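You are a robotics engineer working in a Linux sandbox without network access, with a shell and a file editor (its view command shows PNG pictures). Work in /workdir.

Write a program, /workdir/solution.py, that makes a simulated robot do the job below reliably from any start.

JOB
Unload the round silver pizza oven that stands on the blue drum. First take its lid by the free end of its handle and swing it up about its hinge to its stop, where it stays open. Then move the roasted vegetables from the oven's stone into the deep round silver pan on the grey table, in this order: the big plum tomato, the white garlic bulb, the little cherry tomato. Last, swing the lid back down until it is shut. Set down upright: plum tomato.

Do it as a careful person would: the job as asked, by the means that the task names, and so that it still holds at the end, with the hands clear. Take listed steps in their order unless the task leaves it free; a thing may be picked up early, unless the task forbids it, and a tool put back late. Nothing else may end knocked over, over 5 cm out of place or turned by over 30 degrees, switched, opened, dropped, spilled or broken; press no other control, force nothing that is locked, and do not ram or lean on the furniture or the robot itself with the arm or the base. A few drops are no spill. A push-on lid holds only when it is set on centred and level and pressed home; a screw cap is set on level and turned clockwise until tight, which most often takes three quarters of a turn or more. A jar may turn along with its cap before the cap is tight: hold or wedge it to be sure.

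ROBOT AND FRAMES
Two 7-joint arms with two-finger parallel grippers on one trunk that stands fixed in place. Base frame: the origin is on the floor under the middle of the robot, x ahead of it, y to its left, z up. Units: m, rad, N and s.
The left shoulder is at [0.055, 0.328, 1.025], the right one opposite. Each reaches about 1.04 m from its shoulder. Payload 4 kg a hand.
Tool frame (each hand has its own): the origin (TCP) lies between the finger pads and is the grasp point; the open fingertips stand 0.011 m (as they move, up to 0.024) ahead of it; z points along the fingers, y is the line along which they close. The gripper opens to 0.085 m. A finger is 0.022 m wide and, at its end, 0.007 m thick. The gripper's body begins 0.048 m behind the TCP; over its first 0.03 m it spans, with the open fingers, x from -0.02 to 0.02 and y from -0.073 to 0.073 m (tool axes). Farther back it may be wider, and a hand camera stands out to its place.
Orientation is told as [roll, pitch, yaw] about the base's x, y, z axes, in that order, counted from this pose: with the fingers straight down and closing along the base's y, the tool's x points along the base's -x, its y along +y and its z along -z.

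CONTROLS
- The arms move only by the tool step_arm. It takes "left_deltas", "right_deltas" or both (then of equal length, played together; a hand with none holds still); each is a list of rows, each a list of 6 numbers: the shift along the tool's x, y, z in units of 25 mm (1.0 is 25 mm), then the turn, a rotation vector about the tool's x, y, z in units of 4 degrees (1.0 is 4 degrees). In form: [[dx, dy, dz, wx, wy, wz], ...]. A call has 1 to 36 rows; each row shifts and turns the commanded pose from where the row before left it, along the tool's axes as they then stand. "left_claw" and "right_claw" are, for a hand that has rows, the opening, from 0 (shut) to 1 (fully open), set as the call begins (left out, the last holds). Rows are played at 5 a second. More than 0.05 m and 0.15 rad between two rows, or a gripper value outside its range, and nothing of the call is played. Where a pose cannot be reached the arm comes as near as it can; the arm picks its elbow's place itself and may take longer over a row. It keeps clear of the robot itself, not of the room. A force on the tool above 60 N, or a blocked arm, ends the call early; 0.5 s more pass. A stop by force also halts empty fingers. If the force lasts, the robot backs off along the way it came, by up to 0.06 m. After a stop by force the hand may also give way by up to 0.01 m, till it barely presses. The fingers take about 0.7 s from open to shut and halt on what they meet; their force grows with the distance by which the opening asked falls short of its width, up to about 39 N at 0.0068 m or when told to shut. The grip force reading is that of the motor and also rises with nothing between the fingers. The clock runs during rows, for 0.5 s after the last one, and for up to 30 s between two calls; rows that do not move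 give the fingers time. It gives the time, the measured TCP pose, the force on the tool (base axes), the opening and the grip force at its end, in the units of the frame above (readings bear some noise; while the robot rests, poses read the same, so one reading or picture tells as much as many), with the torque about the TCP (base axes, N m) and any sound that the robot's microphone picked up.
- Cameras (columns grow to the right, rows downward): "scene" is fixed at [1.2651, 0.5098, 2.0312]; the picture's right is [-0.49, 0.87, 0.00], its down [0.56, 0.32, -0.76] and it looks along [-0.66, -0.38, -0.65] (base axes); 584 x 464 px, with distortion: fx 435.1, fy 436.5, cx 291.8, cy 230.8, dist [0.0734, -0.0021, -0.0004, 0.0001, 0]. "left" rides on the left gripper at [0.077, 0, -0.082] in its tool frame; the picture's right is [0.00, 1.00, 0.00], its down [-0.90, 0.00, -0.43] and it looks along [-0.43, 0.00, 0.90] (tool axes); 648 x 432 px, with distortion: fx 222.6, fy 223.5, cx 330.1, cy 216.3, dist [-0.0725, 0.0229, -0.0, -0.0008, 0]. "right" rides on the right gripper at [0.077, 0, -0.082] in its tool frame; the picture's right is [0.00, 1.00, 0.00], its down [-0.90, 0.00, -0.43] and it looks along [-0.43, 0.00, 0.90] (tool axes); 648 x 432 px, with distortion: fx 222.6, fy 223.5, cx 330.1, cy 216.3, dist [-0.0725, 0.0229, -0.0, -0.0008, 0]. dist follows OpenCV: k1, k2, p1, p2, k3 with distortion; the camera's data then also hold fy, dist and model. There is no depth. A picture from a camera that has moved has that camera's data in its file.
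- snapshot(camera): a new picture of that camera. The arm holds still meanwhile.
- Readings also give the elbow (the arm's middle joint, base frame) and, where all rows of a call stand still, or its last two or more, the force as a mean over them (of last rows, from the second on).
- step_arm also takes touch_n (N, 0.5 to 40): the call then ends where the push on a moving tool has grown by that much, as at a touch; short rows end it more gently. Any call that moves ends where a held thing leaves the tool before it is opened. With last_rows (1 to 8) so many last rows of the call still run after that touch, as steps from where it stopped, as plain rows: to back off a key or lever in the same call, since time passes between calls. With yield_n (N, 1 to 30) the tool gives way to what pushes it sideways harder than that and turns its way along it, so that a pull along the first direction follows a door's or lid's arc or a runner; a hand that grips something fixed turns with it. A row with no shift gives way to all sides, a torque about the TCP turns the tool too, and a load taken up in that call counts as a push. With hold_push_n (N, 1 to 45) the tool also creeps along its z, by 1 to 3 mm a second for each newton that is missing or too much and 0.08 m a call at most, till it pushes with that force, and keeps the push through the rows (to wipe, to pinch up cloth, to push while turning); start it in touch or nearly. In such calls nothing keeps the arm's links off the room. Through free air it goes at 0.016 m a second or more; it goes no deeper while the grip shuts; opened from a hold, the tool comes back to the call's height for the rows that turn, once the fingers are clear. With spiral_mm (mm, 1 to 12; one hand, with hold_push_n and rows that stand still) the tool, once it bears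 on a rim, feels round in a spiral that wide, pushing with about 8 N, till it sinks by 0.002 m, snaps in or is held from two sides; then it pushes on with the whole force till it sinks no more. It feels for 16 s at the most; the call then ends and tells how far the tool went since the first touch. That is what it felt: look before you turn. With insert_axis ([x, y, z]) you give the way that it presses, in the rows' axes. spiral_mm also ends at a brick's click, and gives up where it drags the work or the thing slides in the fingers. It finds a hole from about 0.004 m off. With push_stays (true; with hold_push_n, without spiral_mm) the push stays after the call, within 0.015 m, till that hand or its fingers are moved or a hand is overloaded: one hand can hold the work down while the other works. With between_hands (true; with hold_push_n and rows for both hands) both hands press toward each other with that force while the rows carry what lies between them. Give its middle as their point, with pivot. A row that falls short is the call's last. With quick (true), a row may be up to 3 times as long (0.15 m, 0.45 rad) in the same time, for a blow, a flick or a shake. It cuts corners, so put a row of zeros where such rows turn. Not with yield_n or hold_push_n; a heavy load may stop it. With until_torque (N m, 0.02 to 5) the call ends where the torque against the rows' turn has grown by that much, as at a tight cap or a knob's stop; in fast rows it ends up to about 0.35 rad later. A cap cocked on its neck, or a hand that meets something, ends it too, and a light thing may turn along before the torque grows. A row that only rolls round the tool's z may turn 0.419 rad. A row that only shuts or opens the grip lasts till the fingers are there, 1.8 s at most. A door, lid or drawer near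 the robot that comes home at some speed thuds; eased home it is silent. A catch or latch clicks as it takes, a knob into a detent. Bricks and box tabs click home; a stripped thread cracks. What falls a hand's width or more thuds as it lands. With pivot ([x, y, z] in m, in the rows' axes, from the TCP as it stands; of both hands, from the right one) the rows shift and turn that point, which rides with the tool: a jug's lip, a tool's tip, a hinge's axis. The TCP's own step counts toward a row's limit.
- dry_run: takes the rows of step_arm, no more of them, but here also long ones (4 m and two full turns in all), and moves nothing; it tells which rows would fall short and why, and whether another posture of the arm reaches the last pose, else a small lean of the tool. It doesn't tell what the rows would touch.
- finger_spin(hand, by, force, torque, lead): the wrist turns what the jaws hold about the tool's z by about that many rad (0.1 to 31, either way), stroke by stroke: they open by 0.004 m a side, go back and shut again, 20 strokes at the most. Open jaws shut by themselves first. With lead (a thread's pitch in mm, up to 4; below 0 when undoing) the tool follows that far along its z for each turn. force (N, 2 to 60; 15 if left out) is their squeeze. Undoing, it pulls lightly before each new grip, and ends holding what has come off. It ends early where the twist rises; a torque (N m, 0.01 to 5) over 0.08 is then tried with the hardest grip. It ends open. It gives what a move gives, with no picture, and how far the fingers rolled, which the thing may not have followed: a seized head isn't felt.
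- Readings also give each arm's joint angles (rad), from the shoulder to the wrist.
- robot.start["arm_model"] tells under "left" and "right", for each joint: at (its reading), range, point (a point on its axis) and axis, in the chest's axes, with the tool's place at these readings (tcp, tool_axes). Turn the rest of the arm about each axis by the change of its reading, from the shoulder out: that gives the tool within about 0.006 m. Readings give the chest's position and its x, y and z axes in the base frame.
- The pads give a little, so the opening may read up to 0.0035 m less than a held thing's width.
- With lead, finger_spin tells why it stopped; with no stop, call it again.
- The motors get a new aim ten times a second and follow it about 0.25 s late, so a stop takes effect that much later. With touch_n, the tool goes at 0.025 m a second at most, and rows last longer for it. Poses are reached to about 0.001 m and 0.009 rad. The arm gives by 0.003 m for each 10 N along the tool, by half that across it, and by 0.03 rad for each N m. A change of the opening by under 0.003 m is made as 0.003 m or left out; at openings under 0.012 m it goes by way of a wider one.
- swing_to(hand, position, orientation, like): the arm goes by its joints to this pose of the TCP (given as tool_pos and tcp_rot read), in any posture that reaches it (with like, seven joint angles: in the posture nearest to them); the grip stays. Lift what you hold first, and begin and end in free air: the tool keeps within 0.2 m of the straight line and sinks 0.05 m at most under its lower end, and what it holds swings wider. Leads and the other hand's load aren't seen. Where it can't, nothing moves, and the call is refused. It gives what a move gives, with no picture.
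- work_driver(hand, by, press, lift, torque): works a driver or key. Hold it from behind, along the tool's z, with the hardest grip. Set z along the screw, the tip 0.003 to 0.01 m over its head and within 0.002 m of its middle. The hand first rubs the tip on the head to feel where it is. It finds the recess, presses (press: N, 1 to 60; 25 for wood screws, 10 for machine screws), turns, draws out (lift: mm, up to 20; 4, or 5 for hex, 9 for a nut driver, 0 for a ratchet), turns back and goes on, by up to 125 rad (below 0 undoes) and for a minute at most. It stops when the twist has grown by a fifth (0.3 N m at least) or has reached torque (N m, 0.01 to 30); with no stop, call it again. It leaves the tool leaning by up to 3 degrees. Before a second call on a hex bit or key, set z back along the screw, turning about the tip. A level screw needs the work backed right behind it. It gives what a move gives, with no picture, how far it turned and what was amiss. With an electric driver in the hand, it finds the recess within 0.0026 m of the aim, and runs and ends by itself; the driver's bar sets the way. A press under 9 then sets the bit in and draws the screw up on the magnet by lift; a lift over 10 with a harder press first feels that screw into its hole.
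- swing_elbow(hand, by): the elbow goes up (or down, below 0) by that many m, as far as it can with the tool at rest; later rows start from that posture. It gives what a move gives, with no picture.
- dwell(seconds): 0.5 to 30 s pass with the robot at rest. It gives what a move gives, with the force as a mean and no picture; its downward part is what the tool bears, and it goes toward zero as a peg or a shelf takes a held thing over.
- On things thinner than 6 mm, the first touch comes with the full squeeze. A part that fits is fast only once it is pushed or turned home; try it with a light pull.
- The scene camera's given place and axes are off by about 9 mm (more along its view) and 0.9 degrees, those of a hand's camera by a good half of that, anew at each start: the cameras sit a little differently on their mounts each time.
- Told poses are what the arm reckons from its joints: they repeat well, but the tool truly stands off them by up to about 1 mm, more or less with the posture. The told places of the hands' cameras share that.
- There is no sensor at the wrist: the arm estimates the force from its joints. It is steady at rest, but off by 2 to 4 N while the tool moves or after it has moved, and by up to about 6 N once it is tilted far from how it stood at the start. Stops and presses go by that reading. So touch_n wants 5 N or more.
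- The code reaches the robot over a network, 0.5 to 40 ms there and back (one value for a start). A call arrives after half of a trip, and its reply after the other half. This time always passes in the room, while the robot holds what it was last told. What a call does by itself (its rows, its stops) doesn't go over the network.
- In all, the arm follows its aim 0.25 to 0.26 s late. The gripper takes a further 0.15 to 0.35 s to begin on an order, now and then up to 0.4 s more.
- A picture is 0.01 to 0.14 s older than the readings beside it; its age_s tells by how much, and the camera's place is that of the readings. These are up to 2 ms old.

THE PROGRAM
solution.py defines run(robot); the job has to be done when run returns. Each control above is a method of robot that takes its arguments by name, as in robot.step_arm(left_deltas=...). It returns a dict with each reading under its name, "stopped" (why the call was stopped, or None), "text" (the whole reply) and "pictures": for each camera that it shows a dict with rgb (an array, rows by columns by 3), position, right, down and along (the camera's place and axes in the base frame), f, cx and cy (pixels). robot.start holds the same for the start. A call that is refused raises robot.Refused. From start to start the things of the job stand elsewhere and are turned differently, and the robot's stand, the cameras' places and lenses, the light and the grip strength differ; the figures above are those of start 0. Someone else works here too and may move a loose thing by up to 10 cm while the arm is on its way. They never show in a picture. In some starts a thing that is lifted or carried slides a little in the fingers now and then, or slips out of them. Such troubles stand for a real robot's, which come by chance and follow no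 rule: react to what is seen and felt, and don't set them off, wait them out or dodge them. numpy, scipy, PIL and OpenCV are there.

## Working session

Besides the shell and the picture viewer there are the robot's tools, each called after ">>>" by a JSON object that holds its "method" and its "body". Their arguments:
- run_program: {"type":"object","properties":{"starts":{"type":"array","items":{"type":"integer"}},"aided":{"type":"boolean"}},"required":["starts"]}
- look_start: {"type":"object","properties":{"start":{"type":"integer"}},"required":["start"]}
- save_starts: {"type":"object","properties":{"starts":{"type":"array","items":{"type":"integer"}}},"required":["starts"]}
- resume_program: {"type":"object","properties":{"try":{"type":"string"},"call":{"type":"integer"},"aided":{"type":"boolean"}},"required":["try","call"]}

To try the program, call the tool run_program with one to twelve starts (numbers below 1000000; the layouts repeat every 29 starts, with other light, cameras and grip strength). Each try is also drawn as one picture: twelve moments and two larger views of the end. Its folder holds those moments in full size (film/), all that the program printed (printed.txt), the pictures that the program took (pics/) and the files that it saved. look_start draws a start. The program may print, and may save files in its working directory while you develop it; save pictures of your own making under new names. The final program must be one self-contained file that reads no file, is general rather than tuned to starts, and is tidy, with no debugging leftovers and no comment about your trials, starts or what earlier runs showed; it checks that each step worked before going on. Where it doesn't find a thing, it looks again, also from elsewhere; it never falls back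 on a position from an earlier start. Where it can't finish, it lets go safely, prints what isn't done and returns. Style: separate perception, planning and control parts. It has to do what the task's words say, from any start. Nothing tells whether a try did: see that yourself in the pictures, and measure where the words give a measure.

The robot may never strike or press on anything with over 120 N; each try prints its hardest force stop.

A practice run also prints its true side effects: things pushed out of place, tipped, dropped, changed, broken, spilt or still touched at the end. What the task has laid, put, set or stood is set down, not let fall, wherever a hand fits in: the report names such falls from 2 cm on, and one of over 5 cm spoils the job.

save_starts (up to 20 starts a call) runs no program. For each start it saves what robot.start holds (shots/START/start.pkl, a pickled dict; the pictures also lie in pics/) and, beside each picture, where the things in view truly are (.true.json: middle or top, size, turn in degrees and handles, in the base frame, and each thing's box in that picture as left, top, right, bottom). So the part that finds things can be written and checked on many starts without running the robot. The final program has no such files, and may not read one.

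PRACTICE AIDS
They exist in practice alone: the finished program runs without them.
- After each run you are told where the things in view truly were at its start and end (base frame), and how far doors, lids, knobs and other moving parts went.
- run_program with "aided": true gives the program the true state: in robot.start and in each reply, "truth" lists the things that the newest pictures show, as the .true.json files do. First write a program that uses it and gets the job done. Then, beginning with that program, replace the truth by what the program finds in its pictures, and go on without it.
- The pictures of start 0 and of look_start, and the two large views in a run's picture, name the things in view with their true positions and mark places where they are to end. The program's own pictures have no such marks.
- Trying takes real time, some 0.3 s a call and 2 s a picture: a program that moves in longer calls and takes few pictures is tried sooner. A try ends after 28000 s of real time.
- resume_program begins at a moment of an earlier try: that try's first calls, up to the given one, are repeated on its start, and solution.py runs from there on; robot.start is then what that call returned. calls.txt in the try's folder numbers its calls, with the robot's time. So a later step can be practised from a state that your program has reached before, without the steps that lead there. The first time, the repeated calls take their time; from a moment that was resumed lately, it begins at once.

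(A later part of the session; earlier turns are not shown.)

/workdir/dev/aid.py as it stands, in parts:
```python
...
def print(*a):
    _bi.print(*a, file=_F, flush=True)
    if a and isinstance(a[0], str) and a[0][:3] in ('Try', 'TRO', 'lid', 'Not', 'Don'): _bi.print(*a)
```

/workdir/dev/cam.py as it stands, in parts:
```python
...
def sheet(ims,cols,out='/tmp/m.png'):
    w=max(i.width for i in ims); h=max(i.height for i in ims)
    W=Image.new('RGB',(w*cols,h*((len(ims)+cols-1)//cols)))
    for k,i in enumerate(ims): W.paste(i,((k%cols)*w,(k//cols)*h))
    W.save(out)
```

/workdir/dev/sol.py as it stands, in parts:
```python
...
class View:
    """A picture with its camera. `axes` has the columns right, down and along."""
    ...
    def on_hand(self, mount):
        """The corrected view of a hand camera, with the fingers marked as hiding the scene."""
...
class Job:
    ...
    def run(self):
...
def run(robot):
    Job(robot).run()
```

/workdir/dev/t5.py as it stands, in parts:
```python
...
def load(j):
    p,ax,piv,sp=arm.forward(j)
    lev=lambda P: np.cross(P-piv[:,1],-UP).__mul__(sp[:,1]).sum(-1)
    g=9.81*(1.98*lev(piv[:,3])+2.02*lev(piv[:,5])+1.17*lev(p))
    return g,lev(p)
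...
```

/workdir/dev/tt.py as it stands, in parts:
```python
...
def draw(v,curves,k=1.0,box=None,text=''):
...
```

```bash
cd /workdir; for s in 3 32 9; do echo == $s; awk '/to swing the lid/{c++} c>=1' runs/018_start$s/log.txt | cut -c1-190 | grep -v 'swing [lr]'; done
```

```text
== 3
PLAN [-0.458  0.88  -0.875  1.584 -0.244 -0.381 -0.857] to swing the lid right 6.33 0.39 z [ 0.913  0.284 -0.292] 6.1s
18 snap right ['work_handle', '_run', 'run']
19 step_arm right 1  p [ 0.846 -0.224  1.052] lag [-0.1 -0.1  0.4] F [ 0.5 -1.5 -2.2] gap 0.0665 0.1 lift 14.3 t 49.5  
20 step_arm right 17  p [ 0.923 -0.2    1.028] lag [-0.   0.  -0.1] F [-0.5  0.5 -0.2] gap 0.066 0.0 lift 6.6 t 53.4  
21 step_arm right 3 0.0 p [ 0.923 -0.2    1.027] lag [ 0.3 -0.6  0.1] F [-1.5  0.8 -0.6] gap 0.0264 26.2 lift 6.6 t 55.6  
23 step_arm right 4  p [ 0.924 -0.201  1.087] lag [-0.1 -0.4  1.6] F [ 0.7  1.5 -9.7] gap 0.0264 27.2 lift 6.8 t 57.9  
24 step_arm right 4  p [ 0.921 -0.198  1.148] lag [ 0.4 -0.4  1.1] F [-0.1  2.3 -9.2] gap 0.0264 26.8 lift 7.1 t 59.3  
25 step_arm right 4  p [ 0.914 -0.189  1.208] lag [ 0.2 -0.5  0.9] F [-0.4  1.8 -8.7] gap 0.0264 26.0 lift 7.4 t 60.6  
26 step_arm right 4  p [ 0.904 -0.176  1.268] lag [ 0.1 -0.1  0.4] F [ 0.3  2.9 -8.4] gap 0.0264 26.8 lift 8.0 t 62.1  
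27 step_arm right 4  p [ 0.89  -0.157  1.326] lag [ 0.6 -0.6 -0.9] F [-2.4  2.1 -8.6] gap 0.0264 26.8 lift 8.5 t 63.4  
28 step_arm right 4  p [ 0.873 -0.135  1.379] lag [ 0.6 -0.5 -0.5] F [-1.5  1.3 -8.7] gap 0.0264 26.0 lift 9.4 t 64.7  
29 step_arm right 4  p [ 0.853 -0.108  1.431] lag [ 0.6 -0.6 -0.7] F [ -3.7   2.2 -10.9] gap 0.0264 26.5 lift 10.8 t 66.1  
30 step_arm right 4  p [ 0.83  -0.077  1.478] lag [ 0.1 -0.2 -1.1] F [ 0.3  0.9 -8.6] gap 0.0264 26.5 lift 12.4 t 67.4  
31 step_arm right 4  p [ 0.803 -0.041  1.522] lag [ 1.2 -1.9 -2.6] F [-1.3  1.5 -5.9] gap 0.0268 26.3 lift 13.9 t 68.7  
32 step_arm right 3  p [ 0.784 -0.016  1.548] lag [ 3.2 -4.5 -5.3] F [-1.2  6.1 -3.5] gap 0.0268 26.6 lift 14.5 t 69.9  
33 step_arm right 2  p [ 0.783 -0.014  1.55 ] lag [ 2.8 -3.9 -4.8] F [ 0.4  6.5 -1.4] gap 0.0268 27.1 lift 14.6 t 70.8  
34 step_arm right 2  p [ 0.781 -0.012  1.553] lag [ 2.6 -3.8 -4.7] F [-1.2  6.2 -4.4] gap 0.0268 26.8 lift 14.7 t 71.7  
35 step_arm right 3  p [ 0.78  -0.01   1.555] lag [ 2.2 -3.2 -4.3] F [-1.7  4.5 -4.4] gap 0.0268 26.8 lift 14.8 t 72.9  
36 step_arm right 2  p [ 0.778 -0.008  1.556] lag [ 1.4 -2.  -3.5] F [ 1.6  3.8 -6.4] gap 0.0268 27.0 lift 14.7 t 73.8  
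37 step_arm right 3  p [ 0.777 -0.007  1.558] lag [ 0.6 -0.7 -2.8] F [ 1.8  3.3 -5.8] gap 0.0268 26.9 lift 14.8 t 75.0  
38 step_arm right 2  p [ 0.777 -0.006  1.558] lag [-0.8  0.9 -1.3] F [ 2.1  2.5 -4.8] gap 0.0268 26.7 lift 14.8 t 76.0  
39 step_arm right 2  p [ 0.776 -0.005  1.559] lag [-2.2  2.5  0.1] F [ 2.   0.8 -6. ] gap 0.0264 27.5 lift 14.9 t 76.9  
40 step_arm right 2  p [ 0.776 -0.005  1.559] lag [-4.1  5.1  2.5] F [ 4.4 -2.5 -8.3] gap 0.0264 26.2 lift 15.0 t 77.8  
41 step_arm right 2  p [ 0.776 -0.005  1.559] lag [-6.1  7.6  4.8] F [  4.   -5.2 -11.3] gap 0.0264 26.7 lift 14.9 t 78.8  
42 step_arm right 3  p [ 0.776 -0.005  1.559] lag [0.  0.1 0. ] F [-2.2  1.1 -7.9] gap 0.0264 27.0 lift 14.9 t 79.9  
43 step_arm right 3 0.7764705882352941 p [ 0.776 -0.007  1.56 ] lag [-0.1  2.1 -0.7] F [-0.6  1.3 -1. ] gap 0.066 0.1 lift 14.9 t 81.6  
44 step_arm right 5  p [ 0.695 -0.028  1.546] lag [ 0.3 -0.4 -0.1] F [ 1.4  2.  -2.2] gap 0.066 0.3 lift 39.0 t 83.2  
45 snap left ['_run', 'run', '<module>']
46 snap right ['_run', 'run', '<module>']
lid 57.8
== 32
== 9
PLAN [ 0.035  0.03  -0.909  2.189  1.358  0.767  1.402] to swing the lid left 2.89 0.69 z [ 0.827 -0.008 -0.562] 5.0s
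15 snap left ['work_handle', '_run', 'run']
16 step_arm left 1  p [0.463 0.124 1.085] lag [0.  0.4 0.2] F [-0.7  0.7 -2.2] gap 0.0664 0.0 lift 55.6 t 41.4  
17 step_arm left 17  p [0.533 0.125 1.036] lag [ 0.4 -1.   0.8] F [-0.4 -0.2 -1.4] gap 0.0664 0.0 lift 39.9 t 45.4  
18 step_arm left 3 0.0 p [0.533 0.123 1.037] lag [1.  0.1 0.1] F [ 0.6 -2.4 -0.9] gap 0.0267 39.5 lift 40.1 t 47.2  
20 step_arm left 4  p [0.531 0.124 1.091] lag [0.6 0.4 5.7] F [ -0.8  -3.4 -11.5] gap 0.0267 39.9 lift 44.9 t 49.5  
21 step_arm left 4  p [0.534 0.124 1.151] lag [1.1 0.2 6.6] F [ -1.5  -2.  -11.3] gap 0.0267 39.0 lift 48.6 t 50.9  
22 step_arm left 4  p [0.544 0.123 1.21 ] lag [ 1.5 -0.2  6.2] F [-5.1 -3.  -8.7] gap 0.0267 40.2 lift 49.5 t 52.2  
23 step_arm left 4  p [0.561 0.121 1.269] lag [ 1.4 -0.2  5.3] F [-3.6 -0.7 -9.8] gap 0.0267 39.8 lift 47.4 t 53.5  
24 step_arm left 4  p [0.583 0.118 1.325] lag [ 1.1 -0.1  4.9] F [-3.5 -2.  -7.1] gap 0.0267 39.4 lift 43.7 t 54.8  
25 step_arm left 4  p [0.611 0.115 1.379] lag [ 1.  -0.1  4.1] F [-3.2 -0.9 -6.9] gap 0.0267 40.0 lift 38.9 t 56.2  
26 step_arm left 4  p [0.644 0.111 1.429] lag [ 0.6 -0.1  4.3] F [-5.2 -0.8 -6.6] gap 0.0267 39.5 lift 33.7 t 57.5  
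27 step_arm left 4  p [0.683 0.106 1.476] lag [-0.  -0.   3.7] F [-3.2 -0.6 -6.9] gap 0.0267 39.4 lift 27.9 t 58.8  
28 step_arm left 4  p [0.728 0.1   1.519] lag [-1.8 -0.   2.9] F [ 0.2 -1.9 -7.2] gap 0.0267 39.5 lift 21.9 t 60.1  
29 step_arm left 3  p [0.756 0.096 1.541] lag [-3.4  0.3  2.4] F [ 3.3 -4.4 -2.8] gap 0.0267 40.2 lift 18.4 t 61.2  
30 step_arm left 3  p [0.759 0.095 1.544] lag [-3.5  0.4  2.2] F [ 3.6 -4.4 -2.4] gap 0.0267 39.5 lift 17.9 t 62.3  
31 step_arm left 3  p [0.762 0.095 1.546] lag [-3.3  0.4  2.5] F [ 3.1 -5.3 -2.2] gap 0.0267 39.6 lift 17.6 t 63.4  
32 step_arm left 3  p [0.766 0.095 1.548] lag [-3.3  0.3  2.4] F [ 1.7 -3.6 -3.3] gap 0.0267 40.2 lift 17.1 t 64.5  
33 step_arm left 3  p [0.768 0.095 1.551] lag [-2.8 -0.1  2.5] F [ 0.2 -4.1 -3.8] gap 0.0267 39.5 lift 16.7 t 65.8  
34 step_arm left 3  p [0.771 0.094 1.553] lag [-2.   0.   3.4] F [-1.2 -4.1 -4.7] gap 0.0267 39.6 lift 16.2 t 66.9  
35 step_arm left 3  p [0.772 0.094 1.554] lag [-0.1 -0.1  4.3] F [-6.2 -2.5 -8. ] gap 0.0267 39.6 lift 15.9 t 68.0  
36 step_arm left 3  p [0.772 0.094 1.554] lag [ 3.  -0.6  6.5] F [-14.8   0.4 -13.2] gap 0.0267 39.0 lift 15.7 t 69.1  
37 step_arm left 2  p [0.772 0.094 1.554] lag [0.3 0.  0.2] F [-3.6 -2.2 -2.5] gap 0.0267 39.5 lift 15.8 t 70.0  
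38 step_arm left 3 0.7764705882352941 p [0.773 0.095 1.554] lag [-1.4 -1.6  1. ] F [-2.6  1.  -0.1] gap 0.0664 0.1 lift 15.6 t 71.5  
39 step_arm left 5  p [0.69  0.114 1.554] lag [-0.1 -0.6  0.9] F [-1.1 -0.7 -2.2] gap 0.0664 0.1 lift 27.5 t 73.2  
40 snap left ['_run', 'run', '<module>']
41 snap right ['_run', 'run', '<module>']
lid 57.8
43 step_arm left 3 0.7764705882352941 p [0.688 0.107 1.559] lag [ 1.9  6.3 -3.4] F [-0.3  0.4 -2. ] gap 0.0664 0.0 lift 23.6 t 79.1  
PLAN [ 0.291  0.191 -0.272  1.     0.866  0.523  2.434] to swing the lid left 2.49 0.82 z [ 0.986 -0.166  0.007] 2.9s
44 snap left ['work_handle', '_run', 'run']
45 step_arm left 1  p [0.688 0.107 1.559] lag [ 0.1 -0.2 -0. ] F [-0.7  0.5 -1.5] gap 0.0664 0.1 lift 23.7 t 79.8  
46 step_arm left 18  p [0.772 0.092 1.559] lag [0.1 0.4 0.1] F [-0.6  1.8 -4. ] gap 0.0664 0.1 lift 14.9 t 84.1  
47 step_arm left 3 0.0 p [0.772 0.092 1.559] lag [0.3 0.6 0.2] F [-0.8  1.3 -4. ] gap 0.0267 39.7 lift 14.9 t 85.8  
49 step_arm left 4  p [0.726 0.098 1.521] lag [0.  0.7 0.5] F [-1.3 -1.6 -2.1] gap 0.0267 40.2 lift 19.7 t 88.2  
50 step_arm left 4  p [0.682 0.104 1.478] lag [0.5 0.5 1.7] F [-1.5 -1.6 -1.2] gap 0.0267 39.6 lift 24.4 t 89.5  
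51 step_arm left 4  p [0.644 0.109 1.431] lag [0.8 0.7 3.2] F [-3.1 -3.   0. ] gap 0.0267 39.6 lift 28.9 t 90.8  
52 step_arm left 4  p [0.613 0.114 1.381] lag [-0.6  0.5  3. ] F [ 0.2 -4.3 -1.2] gap 0.0267 40.2 lift 32.8 t 92.2  
53 step_arm left 4  p [0.586 0.117 1.327] lag [-1.1  0.9  4.4] F [ 2.6 -3.8 -2.4] gap 0.0267 39.5 lift 36.3 t 93.5  
54 step_arm left 4  p [0.565 0.12  1.271] lag [-2.4  0.7  4.7] F [ 4.6 -3.1 -4.9] gap 0.0267 39.7 lift 38.8 t 94.8  
55 step_arm left 4  p [0.551 0.122 1.214] lag [-3.9  1.   3.7] F [ 9.3 -5.3 -2.6] gap 0.0267 40.5 lift 40.0 t 96.1  
56 step_arm left 4  p [0.542 0.123 1.156] lag [-4.3  0.8  2.5] F [11.7 -5.4 -2.9] gap 0.0267 40.1 lift 40.0 t 97.4  
57 step_arm left 4  p [0.539 0.123 1.097] lag [-4.4  0.3  1.1] F [10.3 -3.5 -2.7] gap 0.0267 39.7 lift 38.4 t 98.7  
58 step_arm left 3  p [0.542 0.123 1.063] lag [-4.5  0.2  0.8] F [14.8 -4.8 -3.2] gap 0.0267 40.6 lift 36.4 t 99.9  
59 step_arm left 3  p [0.542 0.123 1.059] lag [-2.4 -0.5  1.2] F [ 8.3 -4.1 -3.3] gap 0.0267 39.8 lift 36.1 t 101.0  
60 step_arm left 3  p [0.542 0.123 1.054] lag [-2.1 -0.5  1.5] F [ 7.2 -1.9 -3.3] gap 0.0267 39.7 lift 35.9 t 102.1  
61 step_arm left 3  p [0.542 0.123 1.05 ] lag [-1.8 -0.8  1.7] F [ 7.6 -2.9 -3.5] gap 0.0267 40.0 lift 35.7 t 103.2  
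62 step_arm left 3  p [0.542 0.123 1.047] lag [-1.3 -0.7  0.5] F [ 3.8 -0.8 -1.8] gap 0.0267 40.0 lift 35.6 t 104.3  
63 step_arm left 3  p [0.542 0.123 1.047] lag [-0.8 -0.8 -3.5] F [ 2.4  0.  -0.5] gap 0.0267 39.3 lift 35.7 t 105.4  
64 step_arm left 3  p [0.542 0.123 1.047] lag [-0.3 -1.1 -7.3] F [-0.9  1.1  5.3] gap 0.0267 39.9 lift 35.7 t 106.5  
65 step_arm left 3  p [0.542 0.123 1.047] lag [  0.1  -1.2 -11.3] F [-2.3  2.4 12. ] gap 0.0267 40.0 lift 35.8 t 107.6  
66 step_arm left 3  p [0.542 0.123 1.047] lag [0. 0. 0.] F [ 2.2  0.  -1.4] gap 0.0267 39.9 lift 35.8 t 108.7  
67 step_arm left 3 0.7764705882352941 p [0.54  0.123 1.047] lag [ 1.1  0.  -0.1] F [ 0.   1.6 -2.1] gap 0.0667 0.0 lift 36.0 t 110.4  
68 step_arm left 5  p [0.477 0.128 1.103] lag [ 0.3 -0.1  0.3] F [ 0.2  0.9 -3. ] gap 0.0664 0.2 lift 48.8 t 111.9  
```

```bash
cd /workdir; cat runs/018_start32/log.txt | cut -c1-200; cat runs/018_start32/calls.txt; grep -h 'swing [lr]' runs/015_*/printed.txt runs/018_*/log.txt | awk '{print $5}' | sort -n | awk '{a[NR]=$1} END{print NR, a[int(NR*.5)], a[int(NR*.9)], a[int(NR*.95)], a[NR-5],a[NR-2], a[NR]}'; grep -h "seen" runs/015_*/printed.txt | cut -c1-250 | awk 'NR%6==1'
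```

```text
1 step_arm right 5  p [ 0.497 -0.371  1.189] lag [-0.5  0.1  0. ] F [ 0.1  1.3 -0.2] gap 0.0852 0.0 lift 43.8 t 7.7  
2 swing right dev 0.014 t 10.5 
3 swing right dev 0.004 t 13.3 
4 swing right dev 0.006 t 16.0 
5 swing right dev 0.005 t 18.6 
6 step_arm right 3 1.0 p [ 0.741 -0.323  1.29 ] lag [-244.1  -48.3 -100.6] F [ 0.6 -1.1 -0.2] gap 0.0852 0.1 lift 16.5 t 19.8  
PLAN [-0.07   0.444  0.446  1.017 -1.116  1.234 -0.036] to have a look right 1.28 1.0 z [ 0.698  0.501 -0.512] 0.6s
7 snap right ['look_at', 'locate_oven', '_run']
8 step_arm left 5  p [0.492 0.45  1.187] lag [-0.9 -0.3 -0. ] F [-0.1  2.1 -0.2] gap 0.0852 0.0 lift 38.0 t 24.9  
9 swing left dev 0.007 t 27.7 
10 swing left dev 0.077 t 29.9 
TROUBLE the robot refused swing_to: it found no way there; nothing moved
1 7.7 s step_arm
2 10.5 s swing_to
3 13.3 s swing_to
4 16.0 s swing_to
5 18.6 s swing_to
6 19.8 s step_arm
7 19.8 s snapshot
8 24.9 s step_arm
9 27.7 s swing_to
10 29.9 s swing_to
198 0.025 0.116 0.18 0.241 0.561 1.019
   seen [('plum tomato', [0.743, -0.101, 1.068], None), ('garlic bulb', [0.713, -0.242, 1.07], [0.056, 0.056, 0.051]), ('cherry tomato', [0.608, -0.328, 1.058], [0.03, 0.03, 0.027])] [0.672, 0.21, 0.92]
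   seen [('plum tomato', [0.637, 0.202, 0.933], None), ('garlic bulb', [0.715, 0.128, 0.935], [0.056, 0.056, 0.051])] [0.672, 0.21, 0.92]
   seen [('plum tomato', [0.629, 0.235, 1.135], None)] [0.646, 0.255, 0.92]
   seen [('plum tomato', [0.633, 0.233, 0.933], None), ('garlic bulb', [0.548, 0.26, 0.935], [0.056, 0.056, 0.051]), ('cherry tomato', [0.65, 0.328, 1.13], [0.03, 0.03, 0.027])] [0.646, 0.255, 0.92]
   seen [('plum tomato', [0.649, -0.329, 0.933], None), ('garlic bulb', [0.306, -0.599, 1.07], [0.056, 0.056, 0.051]), ('cherry tomato', [0.305, -0.74, 1.058], [0.03, 0.03, 0.027])] [0.636, -0.359, 0.92]
26 snap left ['lid_angle_seen', 'swing_lid', 'run']
65 snap left ['lid_angle_seen', 'swing_lid', 'run']
   seen [('plum tomato', [0.575, 0.131, 0.933], None), ('garlic bulb', [0.559, -0.171, 1.07], [0.056, 0.056, 0.051]), ('cherry tomato', [0.478, -0.408, 1.058], [0.03, 0.03, 0.027])] [0.575, 0.131, 0.92]
   seen [('plum tomato', [0.856, 0.064, 1.068], None), ('garlic bulb', [0.792, -0.192, 1.07], [0.056, 0.056, 0.051]), ('cherry tomato', [0.851, -0.03, 1.058], [0.03, 0.03, 0.027])] [0.586, 0.258, 0.92]
   seen [('plum tomato', [0.589, 0.261, 0.933], None), ('garlic bulb', [0.567, 0.163, 0.935], [0.056, 0.056, 0.051])] [0.586, 0.258, 0.92]
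```

```bash
cd /workdir; grep -n -B2 -A3 -E 'dev (0\.[2-9]|1\.)' runs/015_*/printed.txt runs/018_*/log.txt | cut -c1-170; python3 - <<'E'
import pickle,glob
for d in ('018_start32','018_start3'):
    L=pickle.load(open(f'/workdir/runs/{d}/views.pkl','rb'))
    for v in L: print(d,v['n'],v['left_joint angles'],v['left_tool_pos'])
E
```

```text
runs/015_start1/printed.txt-157-146 swing right dev 0.011 t 258.1 
runs/015_start1/printed.txt-158-147 swing right dev 0.184 t 261.2 
runs/015_start1/printed.txt:159:148 swing right dev 0.241 t 263.8 
runs/015_start1/printed.txt-160-149 swing right dev 0.048 t 265.3 
runs/015_start1/printed.txt-161-150 swing right dev 0.004 t 267.7 
runs/015_start1/printed.txt-162-151 swing right dev 0.02 t 269.3 
--
runs/015_start26/printed.txt-9-8 swing right dev 0.087 t 26.4 
runs/015_start26/printed.txt-10-9 swing right dev 0.023 t 28.8 
runs/015_start26/printed.txt:11:10 swing right dev 0.561 t 31.2 
runs/015_start26/printed.txt:12:11 swing right dev 0.425 t 34.3 
runs/015_start26/printed.txt-13-12 swing right dev 0.01 t 37.2 
runs/015_start26/printed.txt-14-13 swing right dev 0.111 t 39.8 
runs/015_start26/printed.txt-15-14 swing right dev 0.16 t 40.9 
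--
runs/015_start7/printed.txt-1-1 swing left dev 0.137 t 6.9 
runs/015_start7/printed.txt:2:2 swing left dev 0.212 t 8.8 
runs/015_start7/printed.txt:3:3 swing left dev 0.214 t 9.5 
runs/015_start7/printed.txt-4-4 step_arm left 3 1.0 p [0.379 0.083 1.349] lag [  -4.5  252.7 -218.7] F [ 0.5  1.2 -1.8] gap 0.0851 0.1 t 10.6  
runs/015_start7/printed.txt-5-PLAN to have a look left 0.58 1.0 z [ 0.447 -0.194 -0.873] 0.6s
runs/015_start7/printed.txt-6-5 snap left ['look_at', 'locate_oven', 'run']
--
runs/015_start7/printed.txt-115-   seen [('plum tomato', [0.575, 0.131, 0.933], None), ('garlic bulb', [0.513, 0.054, 0.935], [0.056, 0.056, 0.051]), ('cherry tomato', [0
runs/015_start7/printed.txt-116-104 swing right dev 0.046 t 175.4 
runs/015_start7/printed.txt:117:105 swing right dev 1.019 t 178.1 
runs/015_start7/printed.txt-118-106 swing right dev 0.006 t 180.7 
runs/015_start7/printed.txt-119-107 swing right dev 0.052 t 184.0 
runs/015_start7/printed.txt-120-108 step_arm right 3 0.7764705882352941 p [ 0.597 -0.178  1.58 ] lag [-124.585  338.36  -565.298] F [ 2.7 -1.1 -0.5] gap 0.0668 0.0 t 185.
--
runs/015_start9/printed.txt-9-8 swing left dev 0.098 t 24.5 
runs/015_start9/printed.txt-10-9 swing left dev 0.15 t 27.6 
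runs/015_start9/printed.txt:11:10 swing left dev 0.217 t 30.7 
runs/015_start9/printed.txt-12-11 swing left dev 0.013 t 33.8 
runs/015_start9/printed.txt-13-12 swing left dev 0.011 t 36.8 
runs/015_start9/printed.txt-14-13 step_arm left 3 0.7764705882352941 p [0.478 0.117 1.075] lag [-96.722 110.482 135.146] F [ 0.4  0.5 -2.8] gap 0.0664 0.1 t 38.4  
--
runs/018_start9/log.txt-8-7 swing right dev 0.008 t 19.8 
runs/018_start9/log.txt-9-8 swing left dev 0.144 t 24.6 
runs/018_start9/log.txt:10:9 swing left dev 0.646 t 27.5 
runs/018_start9/log.txt-11-10 swing left dev 0.154 t 29.9 
runs/018_start9/log.txt-12-11 swing left dev 0.18 t 33.1 
runs/018_start9/log.txt:13:12 swing left dev 0.406 t 36.0 
runs/018_start9/log.txt-14-13 swing left dev 0.087 t 39.0 
runs/018_start9/log.txt-15-14 step_arm left 3 0.7764705882352941 p [0.464 0.124 1.085] lag [-81.7 103.3 125.4] F [-0.2  0.6 -2.6] gap 0.0664 0.1 lift 55.3 t 40.7  
runs/018_start9/log.txt-16-PLAN [ 0.035  0.03  -0.909  2.189  1.358  0.767  1.402] to swing the lid left 2.89 0.69 z [ 0.827 -0.008 -0.562] 5.0s
018_start32 7 [-0.826, 0.389, -0.747, 1.204, -2.88, -1.641, 0.136] [0.4722, 0.4856, 1.1301]
018_start3 6 [-0.826, 0.389, -0.747, 1.204, -2.88, -1.641, 0.134] [0.4723, 0.4859, 1.1301]
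018_start3 18 [-0.55, -0.988, -0.016, 1.902, 0.035, 1.67, 0.215] [0.1088, 0.3675, 1.1855]
018_start3 45 [-0.55, -0.988, -0.017, 1.902, 0.035, 1.67, 0.215] [0.109, 0.3675, 1.1854]
018_start3 46 [-0.55, -0.988, -0.017, 1.902, 0.035, 1.67, 0.215] [0.109, 0.3675, 1.1854]
```

```bash
cd /workdir/dev; cat cam.py | grep -n -A12 'def sheet'; cat >> tt.py <<'E'

def run_views(run):
    """(record, view) for each snapshot of a run."""
    L=pickle.load(open(f'/workdir/runs/{run}/views.pkl','rb')); F=[f for f in sorted(glob.glob(f'/workdir/runs/{run}/pics/*.png')) if '/000_' not in f]
    assert len(L)==len(F),(run,len(L),len(F))
    from PIL import Image
    for d,f in zip(L,F):
        p=dict(d['picture']); p['rgb']=np.array(Image.open(f).convert('RGB')); c=d['camera']
        v=View(p,d.get(c+'_finger_gap')); d['file']=f; d['T']={t['name']:t for t in d.get('truth') or []}
        yield d,(v.on_hand(d['mount']) if c!='scene' else v)
E
cat > t.py <<'E'
from tt import *
ims=[]
for d,v in run_views(sys.argv[1]):
    ims.append(draw(v,[],0.6,text=f"{d['n']} {d['stack'][3]} {d['stack'][4]}"))
sheet(ims,5)
E
python3 t.py 015_start26
```

```text
42:def sheet(ims,cols,out='/tmp/m.png'):
43-    w=max(i.width for i in ims); h=max(i.height for i in ims)
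44-    W=Image.new('RGB',(w*cols,h*((len(ims)+cols-1)//cols)))
45-    for k,i in enumerate(ims): W.paste(i,((k%cols)*w,(k//cols)*h))
46-    W.save(out)
```

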